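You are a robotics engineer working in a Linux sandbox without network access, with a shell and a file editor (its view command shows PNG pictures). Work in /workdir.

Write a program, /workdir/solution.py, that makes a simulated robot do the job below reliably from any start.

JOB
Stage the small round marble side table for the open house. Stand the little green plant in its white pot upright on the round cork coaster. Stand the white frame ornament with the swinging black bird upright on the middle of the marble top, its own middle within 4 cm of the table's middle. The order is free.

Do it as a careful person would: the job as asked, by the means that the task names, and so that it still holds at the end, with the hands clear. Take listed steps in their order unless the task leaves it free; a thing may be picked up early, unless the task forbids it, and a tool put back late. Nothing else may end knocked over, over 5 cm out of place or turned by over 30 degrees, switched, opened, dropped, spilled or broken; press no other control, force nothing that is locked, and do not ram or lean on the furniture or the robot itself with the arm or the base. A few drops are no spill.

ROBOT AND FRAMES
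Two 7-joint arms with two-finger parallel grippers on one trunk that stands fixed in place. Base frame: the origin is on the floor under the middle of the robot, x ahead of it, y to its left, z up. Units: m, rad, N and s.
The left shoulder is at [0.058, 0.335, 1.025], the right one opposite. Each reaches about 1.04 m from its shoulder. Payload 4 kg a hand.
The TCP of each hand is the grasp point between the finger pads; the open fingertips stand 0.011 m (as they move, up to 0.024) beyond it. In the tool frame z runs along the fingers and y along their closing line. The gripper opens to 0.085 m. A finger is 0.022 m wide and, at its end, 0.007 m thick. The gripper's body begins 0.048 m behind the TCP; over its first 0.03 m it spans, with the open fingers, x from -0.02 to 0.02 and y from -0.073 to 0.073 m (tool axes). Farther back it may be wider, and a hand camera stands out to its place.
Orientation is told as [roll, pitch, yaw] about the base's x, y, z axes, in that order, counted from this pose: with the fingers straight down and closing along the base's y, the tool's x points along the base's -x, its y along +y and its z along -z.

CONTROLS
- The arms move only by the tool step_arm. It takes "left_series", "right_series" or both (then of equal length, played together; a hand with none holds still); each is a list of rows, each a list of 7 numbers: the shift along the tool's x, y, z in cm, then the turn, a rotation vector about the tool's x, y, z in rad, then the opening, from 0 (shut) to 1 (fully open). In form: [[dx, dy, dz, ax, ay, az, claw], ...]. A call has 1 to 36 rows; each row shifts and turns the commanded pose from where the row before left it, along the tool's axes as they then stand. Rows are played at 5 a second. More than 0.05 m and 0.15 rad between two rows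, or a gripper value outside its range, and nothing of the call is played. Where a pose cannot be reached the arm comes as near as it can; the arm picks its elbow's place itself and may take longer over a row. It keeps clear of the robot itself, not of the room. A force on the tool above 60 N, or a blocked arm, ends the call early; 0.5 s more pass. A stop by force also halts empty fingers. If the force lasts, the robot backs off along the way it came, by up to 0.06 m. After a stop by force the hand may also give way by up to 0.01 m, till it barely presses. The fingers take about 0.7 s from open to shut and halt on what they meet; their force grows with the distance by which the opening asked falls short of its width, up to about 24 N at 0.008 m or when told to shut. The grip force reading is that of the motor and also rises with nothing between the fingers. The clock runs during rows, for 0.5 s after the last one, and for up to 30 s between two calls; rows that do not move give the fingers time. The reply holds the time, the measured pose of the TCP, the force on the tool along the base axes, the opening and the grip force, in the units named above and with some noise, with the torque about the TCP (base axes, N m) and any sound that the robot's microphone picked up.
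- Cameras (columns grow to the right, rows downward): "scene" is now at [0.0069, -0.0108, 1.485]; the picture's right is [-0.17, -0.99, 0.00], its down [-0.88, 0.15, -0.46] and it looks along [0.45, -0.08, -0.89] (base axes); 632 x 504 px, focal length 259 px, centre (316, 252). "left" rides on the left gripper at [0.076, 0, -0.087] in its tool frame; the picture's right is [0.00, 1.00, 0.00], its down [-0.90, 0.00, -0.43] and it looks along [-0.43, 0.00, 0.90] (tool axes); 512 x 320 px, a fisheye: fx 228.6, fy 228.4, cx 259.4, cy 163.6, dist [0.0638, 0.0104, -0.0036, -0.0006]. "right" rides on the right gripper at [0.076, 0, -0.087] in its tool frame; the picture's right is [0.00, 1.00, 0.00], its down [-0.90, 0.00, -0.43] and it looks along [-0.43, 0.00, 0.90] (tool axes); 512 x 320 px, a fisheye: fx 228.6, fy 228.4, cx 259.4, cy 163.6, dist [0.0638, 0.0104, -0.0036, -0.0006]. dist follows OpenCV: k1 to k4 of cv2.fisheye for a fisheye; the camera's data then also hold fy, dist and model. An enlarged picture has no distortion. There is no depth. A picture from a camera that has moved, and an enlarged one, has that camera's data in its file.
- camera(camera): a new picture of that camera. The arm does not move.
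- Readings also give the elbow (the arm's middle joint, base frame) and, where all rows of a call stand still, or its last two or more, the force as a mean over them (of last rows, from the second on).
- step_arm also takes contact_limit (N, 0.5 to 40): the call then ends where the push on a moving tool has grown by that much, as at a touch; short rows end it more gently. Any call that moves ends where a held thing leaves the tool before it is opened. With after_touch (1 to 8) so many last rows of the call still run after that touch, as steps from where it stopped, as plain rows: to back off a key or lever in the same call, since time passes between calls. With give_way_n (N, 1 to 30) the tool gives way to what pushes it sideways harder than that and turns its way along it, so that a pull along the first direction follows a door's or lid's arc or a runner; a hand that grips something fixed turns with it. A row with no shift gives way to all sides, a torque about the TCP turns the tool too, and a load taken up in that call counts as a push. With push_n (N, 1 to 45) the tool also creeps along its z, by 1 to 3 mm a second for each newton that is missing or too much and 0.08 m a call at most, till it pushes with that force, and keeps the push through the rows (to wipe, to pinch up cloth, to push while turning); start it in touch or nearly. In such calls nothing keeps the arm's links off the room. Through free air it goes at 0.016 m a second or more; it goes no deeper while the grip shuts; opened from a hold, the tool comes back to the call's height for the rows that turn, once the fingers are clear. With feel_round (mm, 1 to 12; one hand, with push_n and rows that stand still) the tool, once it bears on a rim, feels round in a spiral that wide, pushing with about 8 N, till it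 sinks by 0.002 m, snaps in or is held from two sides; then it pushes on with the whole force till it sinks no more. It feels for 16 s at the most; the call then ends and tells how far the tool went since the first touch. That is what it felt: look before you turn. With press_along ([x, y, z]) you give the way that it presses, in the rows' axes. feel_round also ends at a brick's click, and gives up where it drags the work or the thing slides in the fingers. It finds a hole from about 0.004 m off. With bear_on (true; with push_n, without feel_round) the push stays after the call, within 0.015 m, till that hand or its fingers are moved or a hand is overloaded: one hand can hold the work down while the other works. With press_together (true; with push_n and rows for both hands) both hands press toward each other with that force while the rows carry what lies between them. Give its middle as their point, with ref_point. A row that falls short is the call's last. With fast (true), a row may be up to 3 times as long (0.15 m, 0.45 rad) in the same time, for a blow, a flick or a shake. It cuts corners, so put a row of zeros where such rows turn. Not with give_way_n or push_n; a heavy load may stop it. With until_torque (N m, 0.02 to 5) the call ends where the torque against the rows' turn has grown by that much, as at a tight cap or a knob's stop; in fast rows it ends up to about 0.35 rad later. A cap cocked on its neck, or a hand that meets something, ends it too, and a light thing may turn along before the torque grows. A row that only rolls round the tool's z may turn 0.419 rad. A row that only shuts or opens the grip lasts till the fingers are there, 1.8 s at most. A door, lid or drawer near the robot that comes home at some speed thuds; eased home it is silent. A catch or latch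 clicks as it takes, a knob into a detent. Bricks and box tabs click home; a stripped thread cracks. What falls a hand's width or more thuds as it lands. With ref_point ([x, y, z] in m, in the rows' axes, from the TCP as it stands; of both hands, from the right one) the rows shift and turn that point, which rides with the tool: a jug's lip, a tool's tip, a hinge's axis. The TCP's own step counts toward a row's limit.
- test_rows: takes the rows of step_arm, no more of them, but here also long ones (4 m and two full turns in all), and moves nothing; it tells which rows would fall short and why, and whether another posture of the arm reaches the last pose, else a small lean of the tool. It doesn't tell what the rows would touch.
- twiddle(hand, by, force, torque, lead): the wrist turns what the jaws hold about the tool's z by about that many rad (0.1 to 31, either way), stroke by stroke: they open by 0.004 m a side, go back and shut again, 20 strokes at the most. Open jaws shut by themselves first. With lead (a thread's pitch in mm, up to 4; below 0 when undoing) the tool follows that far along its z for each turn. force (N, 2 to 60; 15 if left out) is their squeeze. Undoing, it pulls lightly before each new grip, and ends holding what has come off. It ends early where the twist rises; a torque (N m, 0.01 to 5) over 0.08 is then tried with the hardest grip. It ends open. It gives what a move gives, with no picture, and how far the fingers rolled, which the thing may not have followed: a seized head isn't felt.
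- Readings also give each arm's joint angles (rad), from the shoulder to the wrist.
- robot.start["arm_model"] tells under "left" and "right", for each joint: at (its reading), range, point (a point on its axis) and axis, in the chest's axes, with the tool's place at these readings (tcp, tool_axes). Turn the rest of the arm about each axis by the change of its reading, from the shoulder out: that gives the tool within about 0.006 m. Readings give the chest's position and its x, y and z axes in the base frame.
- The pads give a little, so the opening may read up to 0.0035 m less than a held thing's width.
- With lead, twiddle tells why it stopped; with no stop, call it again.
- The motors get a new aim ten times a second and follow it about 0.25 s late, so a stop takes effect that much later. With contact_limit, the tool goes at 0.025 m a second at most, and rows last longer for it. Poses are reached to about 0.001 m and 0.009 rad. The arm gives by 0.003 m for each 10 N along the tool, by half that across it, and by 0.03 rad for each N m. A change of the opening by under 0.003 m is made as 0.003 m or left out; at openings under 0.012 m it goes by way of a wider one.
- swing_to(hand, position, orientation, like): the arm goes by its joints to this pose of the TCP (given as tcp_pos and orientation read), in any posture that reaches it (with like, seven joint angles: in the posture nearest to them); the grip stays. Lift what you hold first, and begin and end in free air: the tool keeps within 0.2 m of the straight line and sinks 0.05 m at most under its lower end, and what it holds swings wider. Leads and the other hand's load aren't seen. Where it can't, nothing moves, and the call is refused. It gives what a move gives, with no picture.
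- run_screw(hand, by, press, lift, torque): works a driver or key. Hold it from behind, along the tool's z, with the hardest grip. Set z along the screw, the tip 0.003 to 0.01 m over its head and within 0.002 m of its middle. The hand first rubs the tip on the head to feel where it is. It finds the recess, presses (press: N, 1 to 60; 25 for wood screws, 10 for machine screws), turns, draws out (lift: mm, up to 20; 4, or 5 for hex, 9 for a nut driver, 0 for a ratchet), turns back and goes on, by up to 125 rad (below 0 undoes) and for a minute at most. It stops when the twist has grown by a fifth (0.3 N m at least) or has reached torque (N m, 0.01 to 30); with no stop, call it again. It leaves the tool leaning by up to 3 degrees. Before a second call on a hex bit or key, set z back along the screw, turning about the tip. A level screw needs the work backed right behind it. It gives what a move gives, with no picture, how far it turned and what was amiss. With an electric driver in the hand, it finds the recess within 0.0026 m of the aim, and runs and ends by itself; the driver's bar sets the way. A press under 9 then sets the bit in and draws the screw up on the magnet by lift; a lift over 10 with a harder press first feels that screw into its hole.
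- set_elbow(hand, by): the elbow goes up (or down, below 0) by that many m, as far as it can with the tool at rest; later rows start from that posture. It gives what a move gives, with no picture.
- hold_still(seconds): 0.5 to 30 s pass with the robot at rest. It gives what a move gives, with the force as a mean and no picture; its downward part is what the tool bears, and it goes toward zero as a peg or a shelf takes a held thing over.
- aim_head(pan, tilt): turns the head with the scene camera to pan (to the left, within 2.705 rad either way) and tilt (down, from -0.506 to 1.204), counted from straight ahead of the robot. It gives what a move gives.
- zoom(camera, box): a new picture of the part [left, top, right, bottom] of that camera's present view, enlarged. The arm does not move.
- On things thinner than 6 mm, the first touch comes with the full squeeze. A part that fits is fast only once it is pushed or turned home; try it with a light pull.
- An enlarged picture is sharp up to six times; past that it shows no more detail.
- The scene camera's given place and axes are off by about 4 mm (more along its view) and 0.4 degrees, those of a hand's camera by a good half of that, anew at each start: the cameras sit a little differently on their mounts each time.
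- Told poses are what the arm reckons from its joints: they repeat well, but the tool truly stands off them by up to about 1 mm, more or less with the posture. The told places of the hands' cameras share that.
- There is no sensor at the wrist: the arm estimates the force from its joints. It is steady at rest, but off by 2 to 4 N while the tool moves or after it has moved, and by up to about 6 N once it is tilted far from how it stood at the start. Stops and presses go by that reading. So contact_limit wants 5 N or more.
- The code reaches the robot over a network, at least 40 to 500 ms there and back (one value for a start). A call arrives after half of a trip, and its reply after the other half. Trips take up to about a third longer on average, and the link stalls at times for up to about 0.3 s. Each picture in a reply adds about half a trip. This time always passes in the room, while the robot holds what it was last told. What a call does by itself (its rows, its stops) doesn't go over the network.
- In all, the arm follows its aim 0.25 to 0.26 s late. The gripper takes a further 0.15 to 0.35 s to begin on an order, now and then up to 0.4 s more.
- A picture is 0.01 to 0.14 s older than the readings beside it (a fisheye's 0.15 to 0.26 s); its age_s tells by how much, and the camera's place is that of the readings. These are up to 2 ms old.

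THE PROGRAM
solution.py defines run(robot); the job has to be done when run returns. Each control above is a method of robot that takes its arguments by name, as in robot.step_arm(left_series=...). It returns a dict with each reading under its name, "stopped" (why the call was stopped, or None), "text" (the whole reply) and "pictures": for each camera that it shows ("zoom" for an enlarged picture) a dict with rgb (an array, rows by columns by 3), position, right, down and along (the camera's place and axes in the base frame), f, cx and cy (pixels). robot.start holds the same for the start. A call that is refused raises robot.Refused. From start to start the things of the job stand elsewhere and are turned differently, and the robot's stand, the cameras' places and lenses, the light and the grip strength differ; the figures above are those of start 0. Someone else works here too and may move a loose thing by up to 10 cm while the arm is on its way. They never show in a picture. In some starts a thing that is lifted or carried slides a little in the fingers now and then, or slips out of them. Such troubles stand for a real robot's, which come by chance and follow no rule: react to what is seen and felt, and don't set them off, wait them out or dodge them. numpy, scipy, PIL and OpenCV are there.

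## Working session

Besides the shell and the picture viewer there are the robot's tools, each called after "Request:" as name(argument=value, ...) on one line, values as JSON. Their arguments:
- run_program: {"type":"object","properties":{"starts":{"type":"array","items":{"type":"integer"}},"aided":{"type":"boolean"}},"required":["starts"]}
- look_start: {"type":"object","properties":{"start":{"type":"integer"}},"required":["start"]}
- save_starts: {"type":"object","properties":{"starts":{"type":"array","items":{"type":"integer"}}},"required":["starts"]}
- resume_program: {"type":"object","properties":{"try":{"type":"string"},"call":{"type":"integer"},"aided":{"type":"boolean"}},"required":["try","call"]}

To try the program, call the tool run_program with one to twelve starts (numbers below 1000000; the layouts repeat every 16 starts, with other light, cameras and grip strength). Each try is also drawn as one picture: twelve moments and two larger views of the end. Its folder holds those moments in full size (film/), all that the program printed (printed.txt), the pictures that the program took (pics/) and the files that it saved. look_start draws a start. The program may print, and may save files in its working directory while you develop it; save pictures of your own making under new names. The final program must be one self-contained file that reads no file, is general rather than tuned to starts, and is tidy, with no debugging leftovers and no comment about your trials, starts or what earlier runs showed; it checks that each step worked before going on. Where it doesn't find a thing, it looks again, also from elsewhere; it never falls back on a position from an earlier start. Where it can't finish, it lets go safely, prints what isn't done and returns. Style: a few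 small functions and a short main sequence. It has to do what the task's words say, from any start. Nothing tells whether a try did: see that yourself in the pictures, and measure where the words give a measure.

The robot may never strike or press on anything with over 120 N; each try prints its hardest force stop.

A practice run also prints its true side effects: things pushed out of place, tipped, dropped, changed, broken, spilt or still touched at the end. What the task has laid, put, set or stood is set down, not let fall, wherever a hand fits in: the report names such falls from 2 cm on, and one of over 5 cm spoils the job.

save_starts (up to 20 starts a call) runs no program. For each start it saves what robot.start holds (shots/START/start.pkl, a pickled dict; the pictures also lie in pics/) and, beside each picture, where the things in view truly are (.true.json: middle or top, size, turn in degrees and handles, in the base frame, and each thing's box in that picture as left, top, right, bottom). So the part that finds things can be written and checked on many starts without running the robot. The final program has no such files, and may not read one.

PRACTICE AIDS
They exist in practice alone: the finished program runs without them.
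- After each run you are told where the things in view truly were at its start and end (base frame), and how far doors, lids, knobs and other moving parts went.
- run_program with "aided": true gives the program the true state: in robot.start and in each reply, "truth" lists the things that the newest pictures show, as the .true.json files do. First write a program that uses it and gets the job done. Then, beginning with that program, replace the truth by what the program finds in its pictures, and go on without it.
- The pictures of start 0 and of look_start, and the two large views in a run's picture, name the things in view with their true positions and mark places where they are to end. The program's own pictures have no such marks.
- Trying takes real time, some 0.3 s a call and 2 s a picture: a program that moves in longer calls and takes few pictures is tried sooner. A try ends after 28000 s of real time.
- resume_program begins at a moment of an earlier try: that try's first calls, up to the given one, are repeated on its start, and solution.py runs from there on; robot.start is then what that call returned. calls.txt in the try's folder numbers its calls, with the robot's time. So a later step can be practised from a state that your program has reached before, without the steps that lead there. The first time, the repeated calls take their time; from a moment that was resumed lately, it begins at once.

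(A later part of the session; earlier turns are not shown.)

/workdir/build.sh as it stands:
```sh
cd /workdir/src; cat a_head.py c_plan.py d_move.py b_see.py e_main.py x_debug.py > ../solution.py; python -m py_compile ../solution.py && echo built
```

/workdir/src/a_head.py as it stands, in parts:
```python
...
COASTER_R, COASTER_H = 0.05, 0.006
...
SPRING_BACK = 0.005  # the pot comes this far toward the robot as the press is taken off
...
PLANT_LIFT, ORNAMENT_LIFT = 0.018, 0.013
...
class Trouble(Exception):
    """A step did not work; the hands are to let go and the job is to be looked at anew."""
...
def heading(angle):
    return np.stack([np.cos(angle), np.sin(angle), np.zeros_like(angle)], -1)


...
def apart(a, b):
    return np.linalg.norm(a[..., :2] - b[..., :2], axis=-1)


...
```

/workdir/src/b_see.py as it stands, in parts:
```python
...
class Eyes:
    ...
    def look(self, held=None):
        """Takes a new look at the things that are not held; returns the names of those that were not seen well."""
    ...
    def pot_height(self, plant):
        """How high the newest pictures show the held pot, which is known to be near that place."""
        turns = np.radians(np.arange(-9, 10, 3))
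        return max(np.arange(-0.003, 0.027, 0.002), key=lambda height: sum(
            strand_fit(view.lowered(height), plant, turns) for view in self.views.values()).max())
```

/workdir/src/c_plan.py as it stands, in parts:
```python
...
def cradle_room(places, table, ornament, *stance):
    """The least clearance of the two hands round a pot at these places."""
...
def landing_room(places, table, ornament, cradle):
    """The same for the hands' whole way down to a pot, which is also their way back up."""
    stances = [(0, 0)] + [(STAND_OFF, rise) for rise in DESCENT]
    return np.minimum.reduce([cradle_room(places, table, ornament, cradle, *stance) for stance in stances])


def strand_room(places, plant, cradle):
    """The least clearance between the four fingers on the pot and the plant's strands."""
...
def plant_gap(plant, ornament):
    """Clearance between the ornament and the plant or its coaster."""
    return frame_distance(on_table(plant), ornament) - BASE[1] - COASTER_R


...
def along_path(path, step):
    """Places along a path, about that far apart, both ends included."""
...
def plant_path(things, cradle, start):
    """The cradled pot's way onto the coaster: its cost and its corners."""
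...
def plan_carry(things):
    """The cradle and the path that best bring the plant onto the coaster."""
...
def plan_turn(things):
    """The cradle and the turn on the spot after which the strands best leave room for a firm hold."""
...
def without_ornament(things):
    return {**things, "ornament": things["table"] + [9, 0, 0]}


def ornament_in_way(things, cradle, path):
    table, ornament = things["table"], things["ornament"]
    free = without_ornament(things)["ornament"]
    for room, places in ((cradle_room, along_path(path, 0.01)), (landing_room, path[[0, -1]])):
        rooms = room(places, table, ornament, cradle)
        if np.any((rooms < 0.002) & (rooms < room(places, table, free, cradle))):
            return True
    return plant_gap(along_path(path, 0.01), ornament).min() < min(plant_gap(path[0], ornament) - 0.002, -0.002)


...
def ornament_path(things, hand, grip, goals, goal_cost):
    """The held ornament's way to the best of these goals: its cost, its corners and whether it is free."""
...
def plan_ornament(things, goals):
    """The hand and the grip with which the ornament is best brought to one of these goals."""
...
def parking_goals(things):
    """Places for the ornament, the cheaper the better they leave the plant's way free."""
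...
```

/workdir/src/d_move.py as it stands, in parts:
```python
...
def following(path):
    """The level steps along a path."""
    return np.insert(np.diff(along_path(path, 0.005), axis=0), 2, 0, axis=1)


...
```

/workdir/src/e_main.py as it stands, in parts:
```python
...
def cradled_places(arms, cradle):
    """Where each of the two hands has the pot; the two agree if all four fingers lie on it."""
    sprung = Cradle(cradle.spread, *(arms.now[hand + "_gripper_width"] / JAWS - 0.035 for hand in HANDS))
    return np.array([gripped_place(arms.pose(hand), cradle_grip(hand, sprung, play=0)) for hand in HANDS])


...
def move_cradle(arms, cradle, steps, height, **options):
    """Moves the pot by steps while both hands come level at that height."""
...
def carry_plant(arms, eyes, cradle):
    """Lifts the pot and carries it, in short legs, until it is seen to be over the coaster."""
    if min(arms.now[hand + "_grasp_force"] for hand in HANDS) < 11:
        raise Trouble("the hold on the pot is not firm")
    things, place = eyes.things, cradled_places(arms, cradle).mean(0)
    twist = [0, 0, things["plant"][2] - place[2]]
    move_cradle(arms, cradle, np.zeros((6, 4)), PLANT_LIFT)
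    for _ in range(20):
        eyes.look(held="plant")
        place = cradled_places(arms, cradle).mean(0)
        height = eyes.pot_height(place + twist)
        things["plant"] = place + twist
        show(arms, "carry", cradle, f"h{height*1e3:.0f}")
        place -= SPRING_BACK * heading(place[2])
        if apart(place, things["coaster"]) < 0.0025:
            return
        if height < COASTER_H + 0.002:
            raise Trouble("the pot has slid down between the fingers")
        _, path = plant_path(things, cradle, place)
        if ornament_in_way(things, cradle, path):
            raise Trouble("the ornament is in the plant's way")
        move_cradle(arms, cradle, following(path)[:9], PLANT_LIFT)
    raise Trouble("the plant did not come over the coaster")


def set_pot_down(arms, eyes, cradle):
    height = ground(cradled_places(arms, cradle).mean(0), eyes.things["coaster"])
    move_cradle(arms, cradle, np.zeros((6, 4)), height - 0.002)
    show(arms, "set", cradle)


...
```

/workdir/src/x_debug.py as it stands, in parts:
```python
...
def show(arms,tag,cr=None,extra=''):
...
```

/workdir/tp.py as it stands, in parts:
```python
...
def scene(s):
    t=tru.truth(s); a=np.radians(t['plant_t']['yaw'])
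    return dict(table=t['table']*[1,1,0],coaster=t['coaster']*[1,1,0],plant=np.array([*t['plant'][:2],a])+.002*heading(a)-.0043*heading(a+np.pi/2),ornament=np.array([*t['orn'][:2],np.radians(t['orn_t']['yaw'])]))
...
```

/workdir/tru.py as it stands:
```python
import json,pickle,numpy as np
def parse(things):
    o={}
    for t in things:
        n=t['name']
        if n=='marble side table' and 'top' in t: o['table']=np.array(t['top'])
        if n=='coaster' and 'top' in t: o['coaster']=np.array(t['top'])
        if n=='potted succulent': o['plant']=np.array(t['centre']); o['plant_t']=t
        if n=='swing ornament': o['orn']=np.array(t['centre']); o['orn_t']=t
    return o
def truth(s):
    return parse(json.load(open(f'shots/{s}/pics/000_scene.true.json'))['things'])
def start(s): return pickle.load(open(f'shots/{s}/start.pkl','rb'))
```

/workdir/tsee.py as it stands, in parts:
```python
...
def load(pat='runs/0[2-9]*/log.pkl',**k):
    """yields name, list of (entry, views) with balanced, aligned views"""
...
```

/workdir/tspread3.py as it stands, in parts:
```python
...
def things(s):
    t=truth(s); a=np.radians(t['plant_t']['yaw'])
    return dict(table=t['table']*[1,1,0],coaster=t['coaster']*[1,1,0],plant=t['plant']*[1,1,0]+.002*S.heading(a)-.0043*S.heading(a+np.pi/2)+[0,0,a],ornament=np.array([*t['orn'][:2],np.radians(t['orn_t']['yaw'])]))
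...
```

```bash
cd /workdir; python - <<'E'
p='src/c_plan.py'; s=open(p).read()
s=s.replace('''def ornament_in_way(things, cradle, path):
''','''def ornament_in_way(things, cradle, path, margin=0.002):
''')
s=s.replace("(rooms < 0.002) &","(rooms < margin) &")
s=s.replace("    return plant_gap(along_path(path, 0.01), ornament).min() < min(plant_gap(path[0], ornament) - 0.002, -0.002)",
"    gaps = plant_gap(along_path(path, 0.01), ornament)\n    return gaps.min() < min(gaps[0], 0) - 0.006 + margin")
open(p,'w').write(s)
p='src/e_main.py'; s=open(p).read()
s=s.replace("ornament_in_way(things, cradle, path)","ornament_in_way(things, cradle, path, -0.004)")
old=s[s.index("    move_cradle(arms, cradle, np.zeros((6, 4)), PLANT_LIFT)"):s.index("def set_pot_down")]
new='''    lift = PLANT_LIFT
    move_cradle(arms, cradle, np.zeros((6, 4)), lift)
    for _ in range(20):
        eyes.look(held="plant")
        place = cradled_places(arms, cradle).mean(0)
        things["plant"] = place + twist
        show(arms, "carry", cradle, f"h{eyes.pot_height(things['plant'])*1e3:.0f}")
        place -= SPRING_BACK * heading(place[2])
        if apart(place, things["coaster"]) < 0.0025:
            return
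        _, path = plant_path(things, cradle, place)
        if ornament_in_way(things, cradle, path, -0.004):
            raise Trouble("the ornament is in the plant's way")
        if eyes.pot_height(things["plant"]) > COASTER_H + 0.002:
            move_cradle(arms, cradle, following(path)[:9], lift)
        elif lift < PLANT_LIFT + 0.015:
            lift += 0.006
            move_cradle(arms, cradle, np.zeros((3, 4)), lift)
        else:
            raise Trouble("the pot keeps sliding down between the fingers")
    raise Trouble("the plant did not come over the coaster")


'''
s=s.replace(old,new)
open(p,'w').write(s)
E
cat > tp6.py <<'E'
exec(open('tp.py').read().split("if __name__")[0])
np.set_printoptions(precision=3,suppress=True,linewidth=200)
import sys
T=scene(int(sys.argv[1])); T['plant']=T['plant']+[float(sys.argv[2])/1e3,float(sys.argv[3])/1e3,0]; print(T)
def desc(T,cr,path):
    f=without_ornament(T)['ornament']
    print(np.round([np.degrees(cr[0]),*cr[1:]],2),np.degrees(path[:,2]),'s',strand_room(path[0],T['plant'],cr).round(4),'land',landing_room(path[[0,-1]],T['table'],T['ornament'],cr),landing_room(path[[0,-1]],T['table'],f,cr),'carry',cradle_room(along_path(path,.01),T['table'],T['ornament'],cr).min().round(3),cradle_room(along_path(path,.01),T['table'],f,cr).min().round(3),'gap',plant_gap(along_path(path,.01),T['ornament']).min().round(3),ornament_in_way(T,cr,path))
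desc(without_ornament(T),*plan_carry(without_ornament(T)))
for k in range(3):
    desc(T,*plan_carry(T)); desc(T,*plan_turn(T))
    g=parking_goals(T); hand,grip=plan_ornament(T,g); c,path,free=ornament_path(T,hand,grip,*g); print('park',hand,c,path[-1],g[1].min()); T={**T,'ornament':path[-1]}
E
python tp6.py 4 46 -37
```

```text
{'table': array([ 0.681, -0.033,  0.   ]), 'coaster': array([ 0.636, -0.075,  0.   ]), 'plant': array([0.788, 0.012, 0.838]), 'ornament': array([ 0.805, -0.081, -2.496])}
[72.   0.8  0.7] [ 4. -8.  4.] s 0.0049 land [-0.002  0.037] [-0.002  0.037] carry -0.002 -0.002 gap 8.736 False
[66.   0.7  0.8] [-14.  -8. -14.] s 0.0053 land [-0.032  0.078] [-0.023  0.082] carry -0.03 -0.023 gap 0.002 True
[66.    0.8   0.35] [ -4. -16.] s 0.006 land [-0.031 -0.034] [ 0.025 -0.034] carry -0.034 -0.034 gap 0.002 TrueTraceback (most recent call last):
  File "/workdir/tp6.py", line 11, in <module>
    g=parking_goals(T); hand,grip=plan_ornament(T,g); c,path,free=ornament_path(T,hand,grip,*g); print('park',hand,c,path[-1],g[1].min()); T={**T,'ornament':path[-1]}
                                  ~~~~~~~~~~~~~^^^^^
  File "<string>", line 357, in plan_ornament
Trouble: there is no free way for the ornament
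```

```bash
cd /workdir; sh build.sh
```

```text
built
```

Request:
run_program(starts=[97,98,101,102,104,105,106,107,108,109,110,111], aided=true)

```text
start 97: the program ran to its end; ended at 221 s after 122 calls; force stops 0; side effects: none; picture: runs/032_start97/film.png
truly, at the start (base frame, m): potted succulent middle [0.481, 0.133, 0.605], turned -45.0 degrees; coaster top [0.43, -0.048, 0.536], turned -45.0 degrees; swing ornament middle [0.629, -0.092, 0.659], turned -69.0 degrees; marble side table top [0.564, 0.013, 0.53], turned -45.0 degrees; bird swing middle [0.629, -0.092, 0.634], turned to -1.9 degrees (shut -70.0, open 70.0); coaster middle [0.43, -0.048, 0.533], turned -45.0 degrees
truly, at the end (base frame, m): potted succulent middle [0.429, -0.037, 0.611], turned -45.0 degrees; swing ornament middle [0.564, 0.014, 0.659], turned -70.0 degrees; marble side table top [0.564, 0.013, 0.53], turned -45.0 degrees; bird swing middle [0.565, 0.014, 0.634], turned to -1.0 degrees (shut -70.0, open 70.0); coaster middle [0.429, -0.048, 0.533], turned -45.0 degrees
truly, parts that move: bird swing turns from -70 (shut) to 70 (open) degrees: -1.9 at the start, -3 to -1 on the way, -1 at the end
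plan [1.36 0.8  0.75] [4. 4. 4.] 0.0101
Looking again: the things have been moved.
plan [1.36 0.75 0.8 ] [8. 4. 5.] 0.0099
pressed 102s g3 d-1,-0 z0 t0 y-39 F17,19 w0.78,0.83 f23,19 e75,101  
set 138s g3 d-1,0 z6 t0 y-42 F17,18 w0.78,0.83 f26,22 e4,3  
backed 146s g96 d9,3 z6 t0 y-45 F0,0 w0.86,0.90 f1,2 e-2,7  
Done: the plant stands on the middle of the coaster.
Done: the ornament stands on the middle of the table.
END plant 7 ornament 1

start 98: the program ran to its end; ended at 194 s after 111 calls; force stops 0; side effects: none; picture: runs/032_start98/film.png
truly, at the start (base frame, m): potted succulent middle [0.475, 0.116, 0.605], turned 36.0 degrees; coaster top [0.416, -0.049, 0.536], turned -76.0 degrees; swing ornament middle [0.618, -0.075, 0.659], turned -149.0 degrees; marble side table top [0.532, 0.045, 0.53], turned -45.0 degrees; bird swing middle [0.617, -0.074, 0.634], turned to -1.9 degrees (shut -70.0, open 70.0); coaster middle [0.416, -0.049, 0.533], turned -76.0 degrees
truly, at the end (base frame, m): potted succulent middle [0.416, -0.041, 0.611], turned 47.0 degrees; swing ornament middle [0.537, 0.046, 0.659], turned -87.0 degrees; marble side table top [0.532, 0.045, 0.53], turned -45.0 degrees; bird swing middle [0.538, 0.046, 0.634], turned to -1.2 degrees (shut -70.0, open 70.0); coaster middle [0.415, -0.049, 0.533], turned -76.0 degrees
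truly, parts that move: bird swing turns from -70 (shut) to 70 (open) degrees: -1.9 at the start, -2.9 to -1.2 on the way, -1.2 at the end
plan [1.36 0.8  0.8 ] [-4. -2. -1.] 0.009
pressed 66s g2 d1,0 z0 t0 y39 F20,20 w0.83,0.83 f19,21 e70,164  
set 109s g2 d-0,0 z6 t0 y43 F30,30 w0.81,0.89 f17,16 e8,2  
backed 117s g103 d9,2 z6 t0 y47 F0,0 w0.91,0.91 f1,2 e6,7  
Done: the plant stands on the middle of the coaster.
Done: the ornament stands on the middle of the table.
END plant 9 ornament 5

start 101: the program ran to its end; ended at 183 s after 111 calls; force stops 0; side effects: none; picture: runs/032_start101/film.png
truly, at the start (base frame, m): potted succulent middle [0.665, 0.242, 0.605], turned 128.0 degrees; coaster top [0.567, 0.102, 0.536], turned 68.0 degrees; swing ornament middle [0.782, 0.143, 0.659], turned 41.0 degrees; marble side table top [0.654, 0.142, 0.53], turned -45.0 degrees; coaster middle [0.567, 0.102, 0.533], turned 68.0 degrees; bird swing middle [0.783, 0.143, 0.634], turned to -1.9 degrees (shut -70.0, open 70.0); marble side table middle [0.654, 0.142, 0.265], turned -45.0 degrees
truly, at the end (base frame, m): potted succulent middle [0.555, 0.088, 0.611], turned 112.0 degrees; swing ornament middle [0.669, 0.146, 0.659], turned 112.0 degrees; marble side table top [0.654, 0.142, 0.53], turned -45.0 degrees; bird swing middle [0.669, 0.147, 0.634], turned to -2.0 degrees (shut -70.0, open 70.0); coaster middle [0.567, 0.102, 0.533], turned 67.0 degrees
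truly, parts that move: bird swing turns from -70 (shut) to 70 (open) degrees: -1.9 at the start, -2 to 0.1 on the way, -2 at the end
plan [1.26 0.8  0.7 ] [-4. -8. -4.] 0.0055
pressed 65s g2 d1,-0 z0 t0 y127 F18,18 w0.84,0.72 f19,21 e104,147  
set 100s g2 d0,0 z6 t0 y123 F17,18 w0.83,0.73 f21,21 e5,-1  
backed 108s g93 d11,-12 z6 t0 y112 F0,0 w1.00,0.90 f3,4 e-9,-11  
Done: the plant stands on the middle of the coaster.
Done: the ornament stands on the middle of the table.
END plant 14 ornament 16

start 102: the program ran to its end; ended at 228 s after 117 calls; force stops 0; side effects: none; picture: runs/032_start102/film.png
truly, at the start (base frame, m): potted succulent middle [0.645, 0.265, 0.605], turned -144.0 degrees; coaster top [0.636, 0.031, 0.536], turned 121.0 degrees; swing ornament middle [0.802, 0.157, 0.659], turned 147.0 degrees; marble side table top [0.678, 0.166, 0.53], turned -45.0 degrees; coaster middle [0.636, 0.031, 0.533], turned 121.0 degrees; bird swing middle [0.802, 0.158, 0.634], turned to -1.9 degrees (shut -70.0, open 70.0)
truly, at the end (base frame, m): potted succulent middle [0.641, 0.028, 0.611], turned -180.0 degrees; swing ornament middle [0.683, 0.168, 0.659], turned 147.0 degrees; marble side table top [0.678, 0.166, 0.53], turned -45.0 degrees; bird swing middle [0.683, 0.168, 0.634], turned to -1.4 degrees (shut -70.0, open 70.0); coaster middle [0.635, 0.03, 0.533], turned 121.0 degrees
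truly, parts that move: bird swing turns from -70 (shut) to 70 (open) degrees: -1.9 at the start, -1.9 to -0.7 on the way, -1.4 at the end
plan [1.26 0.7  0.75] [ 14. -32. -19.] 0.0073
pressed 81s g2 d-0,-0 z0 t0 y-147 F20,20 w0.72,0.78 f21,19 e13,244  
set 142s g1 d0,-0 z6 t1 y179 F17,18 w0.74,0.77 f19,22 e4,2  
backed 151s g100 d17,-3 z6 t0 y-180 F0,0 w0.80,0.86 f4,1 e4,2  
Done: the plant stands on the middle of the coaster.
Done: the ornament stands on the middle of the table.
END plant 5 ornament 5

start 104: the program ran to its end; ended at 216 s after 116 calls; force stops 0; side effects: none; picture: runs/032_start104/film.png
truly, at the start (base frame, m): potted succulent middle [0.447, 0.111, 0.605], turned -45.0 degrees; coaster top [0.494, -0.119, 0.536], turned 122.0 degrees; swing ornament middle [0.624, 0.005, 0.659], turned 54.0 degrees; marble side table top [0.53, -0.009, 0.53], turned -45.0 degrees; bird swing middle [0.625, 0.005, 0.634], turned to -1.9 degrees (shut -70.0, open 70.0); coaster middle [0.494, -0.119, 0.533], turned 122.0 degrees
truly, at the end (base frame, m): potted succulent middle [0.498, -0.118, 0.611], turned -65.0 degrees; swing ornament middle [0.533, -0.009, 0.659], turned -2.0 degrees; marble side table top [0.53, -0.009, 0.53], turned -45.0 degrees; bird swing middle [0.533, -0.008, 0.634], turned to -1.3 degrees (shut -70.0, open 70.0); coaster middle [0.494, -0.119, 0.533], turned 122.0 degrees
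truly, parts that move: bird swing turns from -70 (shut) to 70 (open) degrees: -1.9 at the start, -1.9 to -0.7 on the way, -1.3 at the end
plan [1.26 0.8  0.8 ] [  4.  -8. -11.] 0.0079
pressed 76s g2 d-1,-0 z0 t0 y-44 F21,19 w0.83,0.83 f20,22 e-46,226  
set 126s g2 d-0,0 z6 t0 y-60 F21,18 w0.83,0.83 f17,17 e5,-2  
backed 133s g97 d16,-4 z6 t0 y-65 F0,0 w0.91,0.91 f5,1 e1,-3  
Done: the plant stands on the middle of the coaster.
Done: the ornament stands on the middle of the table.
END plant 3 ornament 3

start 105: the program ran to its end; ended at 204 s after 123 calls; force stops 0; side effects: none; picture: runs/032_start105/film.png
truly, at the start (base frame, m): potted succulent middle [0.501, 0.158, 0.605], turned 44.0 degrees; coaster top [0.479, -0.049, 0.536], turned 42.0 degrees; swing ornament middle [0.622, 0.082, 0.659], turned 64.0 degrees; marble side table top [0.579, 0.069, 0.53], turned -45.0 degrees; bird swing middle [0.623, 0.082, 0.634], turned to -1.9 degrees (shut -70.0, open 70.0); coaster middle [0.479, -0.049, 0.533], turned 42.0 degrees; marble side table middle [0.579, 0.069, 0.265], turned -45.0 degrees
truly, at the end (base frame, m): potted succulent middle [0.475, -0.047, 0.611], turned 33.0 degrees; swing ornament middle [0.582, 0.074, 0.659], turned 93.0 degrees; marble side table top [0.579, 0.069, 0.53], turned -45.0 degrees; bird swing middle [0.583, 0.075, 0.634], turned to -2.0 degrees (shut -70.0, open 70.0); coaster middle [0.478, -0.048, 0.533], turned 42.0 degrees
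truly, parts that move: bird swing turns from -70 (shut) to 70 (open) degrees: -1.9 at the start, -2 to -0.2 on the way, -2 at the end
plan [1.36 0.8  0.7 ] [ 0. -8. -9.] 0.0096
Looking again: the things have been moved.
plan [1.36 0.8  0.8 ] [ 14.   2. -10.] 0.009
pressed 93s g1 d0,-0 z0 t0 y54 F19,18 w0.83,0.82 f23,19 e-2,163  
set 128s g1 d-0,0 z6 t0 y30 F19,18 w0.83,0.82 f22,16 e7,0  
backed 135s g97 d10,-2 z6 t0 y33 F0,0 w0.90,0.90 f3,4 e1,-2  
Done: the plant stands on the middle of the coaster.
Done: the ornament stands on the middle of the table.
END plant 2 ornament 6

start 106: the program ran to its end; ended at 176 s after 113 calls; force stops 0; side effects: none; picture: runs/032_start106/film.png
truly, at the start (base frame, m): potted succulent middle [0.463, 0.038, 0.605], turned -45.0 degrees; coaster top [0.441, -0.168, 0.536], turned -167.0 degrees; swing ornament middle [0.609, -0.088, 0.659], turned -34.0 degrees; marble side table top [0.546, -0.082, 0.53], turned -45.0 degrees; bird swing middle [0.609, -0.089, 0.634], turned to -1.9 degrees (shut -70.0, open 70.0); coaster middle [0.441, -0.168, 0.533], turned -167.0 degrees; marble side table middle [0.546, -0.082, 0.265], turned -45.0 degrees
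truly, at the end (base frame, m): potted succulent middle [0.449, -0.166, 0.611], turned -46.0 degrees; swing ornament middle [0.551, -0.081, 0.659], turned -34.0 degrees; marble side table top [0.546, -0.082, 0.53], turned -45.0 degrees; bird swing middle [0.552, -0.081, 0.634], turned to -1.1 degrees (shut -70.0, open 70.0); coaster middle [0.441, -0.168, 0.533], turned -167.0 degrees
truly, parts that move: bird swing turns from -70 (shut) to 70 (open) degrees: -1.9 at the start, -2.8 to -1.1 on the way, -1.1 at the end
plan [1.36 0.75 0.8 ] [ 0. -8.  0.] 0.0088
pressed 56s g2 d1,-0 z0 t0 y-43 F21,19 w0.78,0.85 f20,21 e26,199  
set 103s g2 d0,-1 z6 t0 y-45 F20,20 w0.78,0.85 f18,19 e9,-1  
backed 110s g104 d10,-3 z6 t0 y-46 F0,0 w0.85,0.91 f1,2 e6,-2  
Done: the plant stands on the middle of the coaster.
Done: the ornament stands on the middle of the table.
END plant 7 ornament 5

start 107: the program ran to its end; ended at 190 s after 108 calls; force stops 0; side effects: none; picture: runs/032_start107/film.png
truly, at the start (base frame, m): potted succulent middle [0.562, 0.202, 0.605], turned 73.0 degrees; coaster top [0.479, 0.045, 0.536], turned -45.0 degrees; swing ornament middle [0.653, 0.02, 0.659], turned -138.0 degrees; marble side table top [0.613, 0.105, 0.53], turned -45.0 degrees; bird swing middle [0.652, 0.02, 0.634], turned to -1.9 degrees (shut -70.0, open 70.0); coaster middle [0.479, 0.045, 0.533], turned -45.0 degrees
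truly, at the end (base frame, m): potted succulent middle [0.479, 0.048, 0.611], turned 65.0 degrees; swing ornament middle [0.618, 0.107, 0.659], turned -104.0 degrees; marble side table top [0.613, 0.105, 0.53], turned -45.0 degrees; bird swing middle [0.619, 0.106, 0.634], turned to -1.2 degrees (shut -70.0, open 70.0); coaster middle [0.479, 0.044, 0.533], turned -45.0 degrees
truly, parts that move: bird swing turns from -70 (shut) to 70 (open) degrees: -1.9 at the start, -3.3 to -1.2 on the way, -1.2 at the end
plan [1.15 0.75 0.75] [8. 4. 2.] 0.0058
pressed 70s g1 d0,-0 z0 t0 y72 F19,18 w0.78,0.78 f21,18 e99,162  
set 107s g2 d-1,-0 z6 t0 y67 F18,18 w0.78,0.78 f23,25 e10,3  
backed 114s g85 d25,2 z6 t0 y65 F0,0 w0.96,0.96 f3,2 e5,4  
Done: the plant stands on the middle of the coaster.
Done: the ornament stands on the middle of the table.
END plant 6 ornament 5

start 108: the program ran to its end; ended at 212 s after 124 calls; force stops 0; side effects: none; picture: runs/032_start108/film.png
truly, at the start (base frame, m): potted succulent middle [0.459, 0.104, 0.605], turned -45.0 degrees; coaster top [0.483, -0.159, 0.536], turned -166.0 degrees; swing ornament middle [0.63, 0.024, 0.659], turned 34.0 degrees; marble side table top [0.542, -0.016, 0.53], turned -45.0 degrees; bird swing middle [0.631, 0.023, 0.634], turned to -1.9 degrees (shut -70.0, open 70.0); coaster middle [0.483, -0.159, 0.533], turned -166.0 degrees
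truly, at the end (base frame, m): potted succulent middle [0.488, -0.157, 0.611], turned -58.0 degrees; swing ornament middle [0.545, -0.017, 0.659], turned 24.0 degrees; marble side table top [0.542, -0.016, 0.53], turned -45.0 degrees; bird swing middle [0.546, -0.017, 0.634], turned to -1.4 degrees (shut -70.0, open 70.0); coaster middle [0.482, -0.158, 0.533], turned -166.0 degrees
truly, parts that move: bird swing turns from -70 (shut) to 70 (open) degrees: -1.9 at the start, -1.9 to -1.3 on the way, -1.4 at the end
plan [1.26 0.8  0.8 ] [  6.  -8. -12.] 0.0101
Looking again: the things have been moved.
plan [1.26 0.8  0.8 ] [  4.  -8. -14.] 0.0079
pressed 94s g1 d1,0 z0 t0 y-42 F19,19 w0.83,0.83 f20,21 e-36,170  
set 134s g0 d-0,-0 z6 t0 y-58 F18,18 w0.83,0.83 f17,17 e6,-3  
backed 140s g95 d15,-4 z6 t0 y-58 F0,0 w0.90,0.90 f2,2 e3,-3  
Done: the plant stands on the middle of the coaster.
Done: the ornament stands on the middle of the table.
END plant 5 ornament 3

start 109: the program ran to its end; ended at 263 s after 137 calls; force stops 0; side effects: none; picture: runs/032_start109/film.png
truly, at the start (base frame, m): potted succulent middle [0.704, 0.062, 0.605], turned -172.0 degrees; coaster top [0.619, -0.095, 0.536], turned -45.0 degrees; swing ornament middle [0.767, -0.116, 0.659], turned -137.0 degrees; marble side table top [0.753, -0.034, 0.53], turned -45.0 degrees; bird swing middle [0.766, -0.115, 0.634], turned to -1.9 degrees (shut -70.0, open 70.0); coaster middle [0.619, -0.095, 0.533], turned -45.0 degrees
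truly, at the end (base frame, m): potted succulent middle [0.621, -0.101, 0.611], turned -178.0 degrees; swing ornament middle [0.772, -0.04, 0.659], turned -104.0 degrees; marble side table top [0.753, -0.034, 0.53], turned -45.0 degrees; bird swing middle [0.773, -0.041, 0.634], turned to -1.1 degrees (shut -70.0, open 70.0); coaster middle [0.617, -0.096, 0.533], turned -45.0 degrees
truly, parts that move: bird swing turns from -70 (shut) to 70 (open) degrees: -1.9 at the start, -14.8 to 7.8 on the way, -1.1 at the end
plan [1.36 0.7  0.8 ] [-8. -8. -8.] 0.0083
pressed 80s g1 d-1,-1 z0 t0 y-171 F21,21 w0.75,0.85 f18,20 e91,162  
set 127s g2 d-1,-0 z6 t0 y-177 F21,21 w0.74,0.82 f22,22 e8,-1  
backed 136s g103 d10,-1 z6 t0 y-178 F0,0 w0.80,0.90 f1,3 e2,-1  
oslip 251s tcp-bar [-4.  0. 16.] z0 t2 bird1.4 w10.6 f[-0.3, -0.8, 2.9] off24  
Looking again: the ornament has slid down in the fingers.
Done: the plant stands on the middle of the coaster.
Done: the ornament stands on the middle of the table.
END plant 2 ornament 20

start 110: the program ran to its end; ended at 171 s after 122 calls; force stops 0; side effects: none; picture: runs/032_start110/film.png
truly, at the start (base frame, m): potted succulent middle [0.534, 0.093, 0.605], turned 42.0 degrees; coaster top [0.425, -0.118, 0.536], turned -43.0 degrees; swing ornament middle [0.632, -0.078, 0.659], turned 48.0 degrees; marble side table top [0.495, 0.026, 0.53], turned -45.0 degrees; bird swing middle [0.633, -0.078, 0.634], turned to -1.9 degrees (shut -70.0, open 70.0); coaster middle [0.425, -0.118, 0.533], turned -43.0 degrees; marble side table middle [0.495, 0.026, 0.265], turned -45.0 degrees
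truly, at the end (base frame, m): potted succulent middle [0.422, -0.113, 0.611], turned 31.0 degrees; swing ornament middle [0.497, 0.026, 0.659], turned 21.0 degrees; marble side table top [0.495, 0.026, 0.53], turned -45.0 degrees; bird swing middle [0.497, 0.027, 0.634], turned to -1.3 degrees (shut -70.0, open 70.0); coaster middle [0.424, -0.118, 0.533], turned -43.0 degrees
truly, parts that move: bird swing turns from -70 (shut) to 70 (open) degrees: -1.9 at the start, -1.9 to -0.3 on the way, -1.3 at the end
plan [1.36 0.8  0.75] [  0. -20. -12.] 0.0099
pressed 52s g1 d1,0 z0 t0 y42 F22,22 w0.85,0.80 f19,21 e117,211  
set 96s g2 d1,-0 z6 t0 y33 F18,22 w0.83,0.84 f17,22 e9,-1  
backed 103s g103 d10,2 z6 t0 y31 F0,0 w0.90,0.95 f2,4 e2,2  
Done: the plant stands on the middle of the coaster.
Done: the ornament stands on the middle of the table.
END plant 3 ornament 2

start 111: the program ran to its end; ended at 399 s after 249 calls; force stops 0; side effects: none; picture: runs/032_start111/film.png
truly, at the start (base frame, m): potted succulent middle [0.591, 0.044, 0.605], turned -149.0 degrees; coaster top [0.48, -0.107, 0.536], turned 118.0 degrees; swing ornament middle [0.684, -0.065, 0.659], turned 45.0 degrees; marble side table top [0.585, 0.002, 0.53], turned -45.0 degrees; bird swing middle [0.685, -0.066, 0.634], turned to -1.9 degrees (shut -70.0, open 70.0); coaster middle [0.48, -0.107, 0.533], turned 118.0 degrees; marble side table middle [0.585, 0.002, 0.265], turned -45.0 degrees
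truly, at the end (base frame, m): potted succulent middle [0.479, -0.107, 0.611], turned -167.0 degrees; swing ornament middle [0.586, 0.002, 0.659], turned 96.0 degrees; marble side table top [0.585, 0.002, 0.53], turned -45.0 degrees; bird swing middle [0.587, 0.003, 0.634], turned to -2.0 degrees (shut -70.0, open 70.0); coaster middle [0.479, -0.107, 0.533], turned 118.0 degrees
truly, parts that move: bird swing turns from -70 (shut) to 70 (open) degrees: -1.9 at the start, -9 to 13.6 on the way, -2 at the end
plan [1.15 0.8  0.35] [-20. -42.] 0.0069
pressed 59s g2 d-0,-1 z0 t1 y-149 F19,6 w0.85,0.37 f19,19 e114,156  
set 63s g2 d0,-1 z0 t1 y-170 F16,5 w0.83,0.38 f21,15 e110,161  
backed 71s g91 d14,-19 z0 t0 y-173 F0,0 w1.00,0.35 f0,4 e109,159  
plan [1.36 0.8  0.75] [-18. -16. -15.] 0.0092
pressed 127s g3 d0,-0 z0 t0 y-171 F19,19 w0.85,0.78 f20,20 e116,160  
STOP 135s g3 d-1,-5 z13 t7 y-175 F12,1 w0.86,0.76 f3,2 e103,137  row 5 (right hand): the held thing left the 
set 137s g2 d0,0 z0 t0 y-176 F18,2 w0.83,0.76 f7,2 e105,142  
backed 142s g95 d11,-9 z0 t0 y-179 F0,0 w0.90,0.76 f2,3 e106,138  
Looking again: the hands lost their hold on the pot.
plan [1.36 0.8  0.75] [-24. -20. -15.] 0.0092
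pressed 187s g2 d0,0 z0 t0 y-178 F19,21 w0.84,0.79 f20,20 e111,142  
STOP 190s g3 d-2,-3 z14 t5 y179 F22,8 w0.91,0.74 f3,2 e109,142  row 6 (right hand): the held thing left the 
STOP 192s g3 d-2,-3 z3 t5 y-180 F15,9 w0.84,0.80 f3,3 e108,139  row 3 (right hand): the held thing left the 
backed 196s g87 d10,-5 z0 t0 y179 F0,0 w0.90,0.76 f1,4 e112,143  
Looking again: the hands lost their hold on the pot.
plan [1.36 0.8  0.75] [-24. -20. -15.] 0.0092
pressed 244s g2 d0,0 z0 t0 y179 F21,20 w0.84,0.80 f20,20 e119,147  
set 279s g2 d-1,-0 z6 t1 y-172 F22,18 w0.84,0.78 f27,21 e5,-3  
backed 287s g100 d7,-1 z6 t0 y-167 F0,0 w1.00,0.86 f1,3 e-3,4  
oslip 333s tcp-bar [-31.   8.  16.] z7 t15 bird13.6 w10.4 f[1.3, -4.3, 6.6] off53  
Looking again: the ornament has slid down in the fingers.
Done: the plant stands on the middle of the coaster.
Done: the ornament stands on the middle of the table.
END plant 5 ornament 1
```

```bash
cd /workdir; grep -E "^o(carry|slip|set)" runs/032_start111/detail.txt | cut -c1-150; echo; grep -E "^o(carry|slip|set)" runs/032_start109/detail.txt | cut -c1-150; echo; grep -E "^(set|part|wider|backed)" runs/032_start101/detail.txt;  grep -A2 backed runs/032_start101/detail.txt
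```

```text
ocarry 325s tcp-bar [-2.  1. 13.] z0 t1 bird-0.4 w10.0 f[2.3, -1.3, -0.3] off103  
ocarry 327s tcp-bar [-3.  2. 14.] z1 t2 bird0.8 w10.0 f[1.8, -1.3, 0.7] off88  
ocarry 328s tcp-bar [-6.  2. 14.] z1 t3 bird1.9 w10.0 f[1.6, -0.7, 0.7] off75  
ocarry 330s tcp-bar [-10.   3.  15.] z2 t5 bird3.4 w10.4 f[2.2, -2.7, 3.2] off64  
ocarry 331s tcp-bar [-19.   5.  15.] z4 t10 bird8.5 w10.4 f[1.8, -3.7, 5.0] off57  
ocarry 333s tcp-bar [-31.   8.  16.] z7 t15 bird13.6 w10.4 f[1.3, -4.3, 6.6] off53  
oslip 333s tcp-bar [-31.   8.  16.] z7 t15 bird13.6 w10.4 f[1.3, -4.3, 6.6] off53  
oset 334s tcp-bar [-30.   8.  16.] z7 t15 bird13.3 w10.0 f[1.0, -1.9, 1.7] off53  row 4 (right hand): the force on the tool ch
ocarry 379s tcp-bar [-2. -1. 12.] z13 t1 bird0.0 w10.0 f[1.8, -0.2, -4.6] off63  
ocarry 381s tcp-bar [-1. -2. 13.] z13 t1 bird-0.2 w10.0 f[1.2, -0.5, -4.1] off44  
ocarry 382s tcp-bar [-2. -2. 13.] z13 t1 bird0.1 w10.0 f[0.1, -1.1, -5.1] off26  
ocarry 384s tcp-bar [-2. -1. 13.] z13 t1 bird0.2 w10.0 f[1.3, -0.5, -3.6] off9  
ocarry 385s tcp-bar [-2. -1. 13.] z13 t1 bird-0.3 w10.0 f[2.5, -1.6, -4.4] off1  
oset 387s tcp-bar [-2. -1.  0.] z0 t1 bird-0.7 w10.0 f[1.0, -0.3, -1.3] off1  

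ocarry 186s tcp-bar [-8.  3. 17.] z1 t3 bird-4.7 w10.6 f[-2.0, -5.9, 5.5] off80  
ocarry 188s tcp-bar [-13.  10.  13.] z2 t7 bird-8.4 w9.9 f[0.0, -3.3, -0.3] off70  
ocarry 190s tcp-bar [-18.  12.  13.] z3 t10 bird-11.3 w9.9 f[-0.1, -4.6, 0.9] off60  
ocarry 192s tcp-bar [-23.  13.  13.] z4 t12 bird-14.1 w9.9 f[-1.0, -1.8, 0.5] off48  
ocarry 194s tcp-bar [-26.  12.  12.] z4 t13 bird-14.7 w9.9 f[-0.2, -2.7, 0.4] off35  
ocarry 196s tcp-bar [-27.  10.  13.] z4 t13 bird-14.8 w9.9 f[-0.2, -2.6, 0.6] off30  
oset 198s tcp-bar [-26.  10.  12.] z4 t13 bird-14.4 w9.9 f[-0.1, -2.1, 0.4] off30  row 7 (right hand): the force on the tool ch
ocarry 249s tcp-bar [-1.  1. 13.] z12 t0 bird-1.9 w9.9 f[0.2, -1.4, -4.1] off40  
ocarry 251s tcp-bar [-4.  0. 16.] z0 t2 bird1.4 w10.6 f[-0.3, -0.8, 2.9] off24  
oslip 251s tcp-bar [-4.  0. 16.] z0 t2 bird1.4 w10.6 f[-0.3, -0.8, 2.9] off24  
oset 253s tcp-bar [-3. -0. 16.] z1 t2 bird0.3 w10.6 f[-0.4, -0.5, -0.4] off24  row 5 (right hand): the force on the tool ch

set 100s g2 d0,0 z6 t0 y123 F17,18 w0.83,0.73 f21,21 e5,-1  
part 102s g2 d0,-0 z6 t0 y123 F16,17 w0.83,0.72 f12,10 e2,-2  
wider 105s g2 d0,0 z6 t0 y118 F3,13 w0.92,0.74 f7,6 e-3,1  
wider 106s g19 d2,-2 z6 t0 y118 F0,0 w1.00,0.90 f2,3 e-5,-2  
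backed 108s g93 d11,-12 z6 t0 y112 F0,0 w1.00,0.90 f3,4 e-9,-11  
backed 108s g93 d11,-12 z6 t0 y112 F0,0 w1.00,0.90 f3,4 e-9,-11  
look 13 113s -c c(-1,-1) p(-1,-0,13) o(-3,1,-0)
look 14 128s -c c(-1,-1) p(-2,1,1) o(-4,2,0)
```

View /workdir/runs/032_start111/film.png

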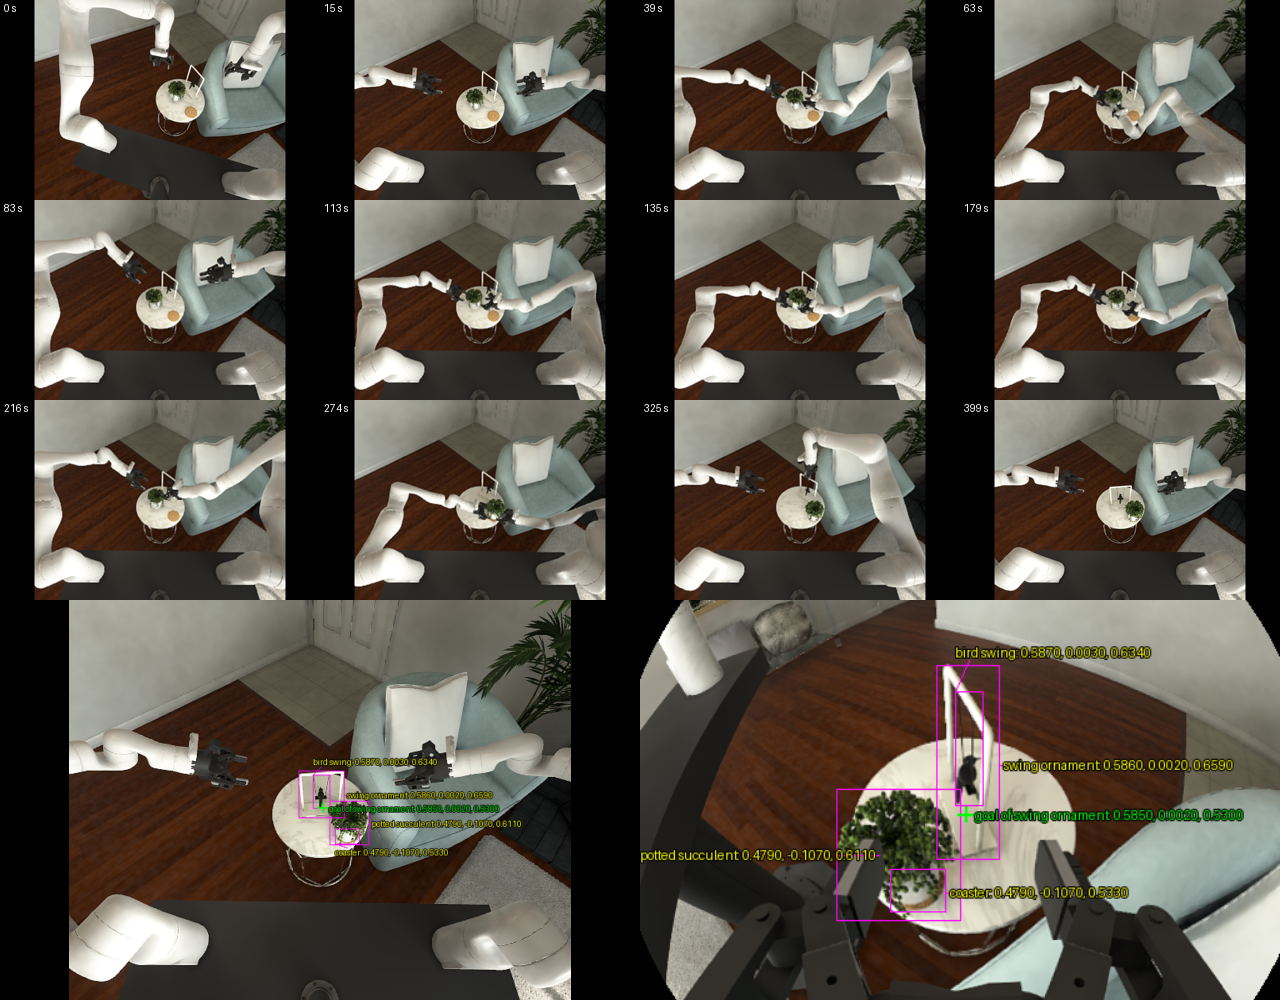

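```bash
cd /workdir; for d in runs/02[5-9]*/ runs/03*/; do if [ -f $d/detail.txt ]; then echo -n "${d:5:-1} "; grep -E "^o(carry|set)" $d/detail.txt | sed -E 's/^o(c|s).* z(-?[0-9]+) t.*f\[.*, (-?[0-9.]+)\].*/\1\2:\3/' | tr '\n' ' ' | sed 's/c1[1-4]://g'; echo; fi; done
```

```text
025_start12 -4.9 -5.8 -4.6 -5.5 -4.7 s0:-1.1 
025_start14 -5.0 -5.6 -5.7 -6.7 c6:-4.4 c6:-4.6 c6:-5.9 c6:-4.9 c3:-5.0 c3:-4.7 c2:-4.8 s0:-2.8 
025_start3 -3.8 -2.4 -4.3 -5.4 -4.0 -4.9 -5.9 -4.6 s0:-0.9 
025_start5 -5.8 -4.5 -6.1 -5.0 -5.6 -4.1 -4.4 -4.1 -3.9 s0:-4.5 
025_start6 -4.1 -4.5 -4.9 -4.1 -4.7 -5.0 -5.0 s0:-2.5 
027_start0 -4.6 -4.4 -4.6 -5.4 -6.2 -4.4 -4.9 -6.0 -5.0 -4.7 -3.9 s0:-4.2 
027_start15 -5.2 -4.5 -5.9 c10:-4.5 c10:-3.2 c10:-4.7 c10:-4.2 c10:-4.4 s0:-3.8 
027_start2 -4.6 -5.5 -6.4 -5.4 -5.3 -6.0 -4.4 -4.1 -4.6 s0:-1.5 
027_start7 -5.6 -4.8 -5.7 -5.7 -4.7 -6.1 -4.5 -5.3 -5.3 s0:-2.8 
028_start10 c2:-6.3 c2:-6.8 c3:-6.7 c2:-4.8 s0:-4.8 
028_start13 -5.2 -5.3 -4.7 -4.5 -5.6 -5.2 s0:-4.3 
028_start8 -6.7 -6.2 -5.5 -5.6 -5.7 -7.5 -6.5 -6.8 -7.3 s0:-3.4 
028_start9 c2:0.1 c1:-2.2 c0:4.4 c0:3.7 s0:1.4 
029_start20 
029_start3 -3.9 -4.9 -4.7 -6.3 -4.2 -4.3 -4.6 -4.2 s0:-2.4 
029_start7 
031_start0 -5.2 -4.7 -5.2 -5.5 c7:-5.0 c7:-5.2 c6:-5.2 c6:-4.2 c6:-4.0 c6:-4.8 c6:-4.6 s0:-1.8 
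031_start20 -5.4 -5.2 -5.0 -5.0 -6.0 -5.8 -4.9 -5.8 -6.0 -5.4 -4.7 s0:-2.0 
031_start3 -5.4 -3.9 -5.1 -3.2 -4.7 -4.1 -4.9 -4.4 s0:-1.9 
031_start7 -4.8 -4.7 -4.3 c7:-5.2 c8:-5.7 c7:-5.3 c8:-4.2 c7:-6.2 c8:-4.6 s0:-2.5 
032_start101 -4.8 -5.4 -4.7 -3.1 -4.5 -4.5 -4.8 -5.4 -4.4 s0:-1.9 
032_start102 -6.1 -5.1 -5.5 -4.6 -5.3 -4.1 -4.7 s0:-0.6 
032_start104 -5.7 -4.2 -6.4 -6.5 -6.8 -6.4 -5.3 -5.2 -5.8 s0:-1.4 
032_start105 -5.1 -4.3 -3.7 -3.9 s0:0.7 
032_start106 -6.3 -4.4 -4.9 s0:-2.8 
032_start107 -2.6 -4.0 -3.8 -5.2 -3.6 -4.5 s0:1.6 
032_start108 -5.5 -4.7 -6.0 -5.3 -5.9 s0:-1.1 
032_start109 c1:5.5 c2:-0.3 c3:0.9 c4:0.5 c4:0.4 c4:0.6 s4:0.4 -4.1 c0:2.9 s1:-0.4 
032_start110 -5.6 -5.5 -5.6 c10:-5.1 c10:-3.9 -5.5 c10:-5.9 c10:-4.9 c10:-4.7 c10:-6.4 c10:-5.5 s0:-3.0 
032_start111 c0:-0.3 c1:0.7 c1:0.7 c2:3.2 c4:5.0 c7:6.6 s7:1.7 -4.6 -4.1 -5.1 -3.6 -4.4 s0:-1.3 
032_start97 -4.1 -4.4 -4.0 -2.9 -3.7 -4.3 -3.6 s0:-0.3 
032_start98 -4.7 -6.3 -3.8 -6.3 -4.1 -4.3 -5.1 -5.6 -6.2 s0:-2.6 
```

```bash
cd /workdir; cat > t12.py <<'E'
import glob,pickle,numpy as np
for f in sorted(glob.glob('runs/0[23]*/log.pkl')):
    try: L=pickle.load(open(f,'rb'))
    except Exception: continue
    prev=None
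    for i,e in enumerate(L):
        t=e.get('truth') or {}
        if 'plant' not in t: continue
        if prev is not None and not e.get('held') and not pe.get('held') and e['time']-pe['time']<22:
            for n in ('plant','ornament','coaster'):
                d=t[n]-prev[n]
                if np.hypot(*d[:2])>.012: print(f[5:-8],i,n,'t%.0f'%e['time'],(d[:2]*1e3).round(),'turn %.0f'%np.degrees(d[2]),'from centre',((prev[n]-t['table'])[:2]*1e3).round(),'->',((t[n]-t['table'])[:2]*1e3).round())
        prev=t; pe=e
E
python t12.py
```

```text
Traceback (most recent call last):
  File "/workdir/t12.py", line 9, in <module>
    if prev is not None and not e.get('held') and not pe.get('held') and e['time']-pe['time']<22:
                                                                         ~^^^^^^^^
KeyError: 'time'
```

```bash
cd /workdir; sed -i "s/e\['time'\]-pe\['time'\]/e.get('time',0)-pe.get('time',0)/; s/e\['time'\]/e.get('time',0)/" t12.py; python t12.py
```

```text
021_start1 3 plant t0 [ 26. -58.] turn 0 from centre [-85. 116.] -> [-59.  58.]
021_start4 15 plant t0 [-20. -24.] turn 0 from centre [-66.  -5.] -> [-86. -29.]
021_start4 21 plant t0 [-1003.  -281.] turn -106 from centre [-86. -29.] -> [-1090.  -310.]
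021_start4 22 plant t0 [-77. -18.] turn -5 from centre [-1090.  -310.] -> [-1166.  -328.]
022_start15 9 plant t0 [50. 32.] turn 10 from centre [-0. 54.] -> [50. 87.]
022_start4 3 plant t0 [-48.   1.] turn 0 from centre [61. 82.] -> [13. 83.]
024_start18 16 plant t0 [ -9. -26.] turn -3 from centre [-54.  66.] -> [-63.  40.]
024_start18 17 plant t0 [13. 21.] turn 4 from centre [-63.  40.] -> [-50.  61.]
024_start23 7 plant t0 [-14.   0.] turn 9 from centre [-7. 63.] -> [-22.  63.]
024_start23 8 plant t0 [13.  2.] turn 3 from centre [-22.  63.] -> [-8. 66.]
024_start23 11 plant t0 [-12.  -2.] turn 2 from centre [ 2. 68.] -> [-10.  66.]
024_start23 12 plant t0 [-13.   2.] turn 4 from centre [-10.  66.] -> [-23.  68.]
024_start27 9 plant t0 [-18.   3.] turn 6 from centre [-32.  97.] -> [-50. 100.]
025_start3 9 plant t0 [ 13. -67.] turn -2 from centre [-34.  65.] -> [-21.  -2.]
025_start3 22 plant t0 [14. -2.] turn -9 from centre [-13.  -2.] -> [ 1. -4.]
025_start5 3 plant t0 [-31. -47.] turn -12 from centre [ 13. 104.] -> [-18.  58.]
026_start1 3 plant t0 [ 23. -84.] turn 8 from centre [-85. 116.] -> [-62.  31.]
026_start1 9 plant t0 [  5. 104.] turn 8 from centre [-64.  32.] -> [-59. 136.]
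026_start1 10 plant t0 [ 15. -49.] turn 47 from centre [-59. 136.] -> [-44.  88.]
026_start1 12 plant t0 [   6. -120.] turn 58 from centre [-44.  88.] -> [-38. -32.]
026_start10 3 plant t0 [ 13. -45.] turn -1 from centre [-85. 116.] -> [-72.  71.]
026_start10 7 plant t0 [34. 18.] turn 32 from centre [-72.  71.] -> [-38.  88.]
026_start10 7 ornament t0 [12.  1.] turn -5 from centre [63. -6.] -> [75. -5.]
026_start10 11 plant t0 [-14.   1.] turn 7 from centre [-26.  87.] -> [-40.  89.]
031_start0 4 plant t38 [  4. -30.] turn 0 from centre [-85. 117.] -> [-81.  87.]
032_start105 4 plant t47 [-36. -41.] turn 10 from centre [-74.  87.] -> [-109.   46.]
032_start108 4 plant t39 [-17. -84.] turn 0 from centre [-85. 116.] -> [-102.   32.]
032_start97 4 plant t43 [ 20. -78.] turn 5 from centre [-85. 116.] -> [-64.  37.]
```

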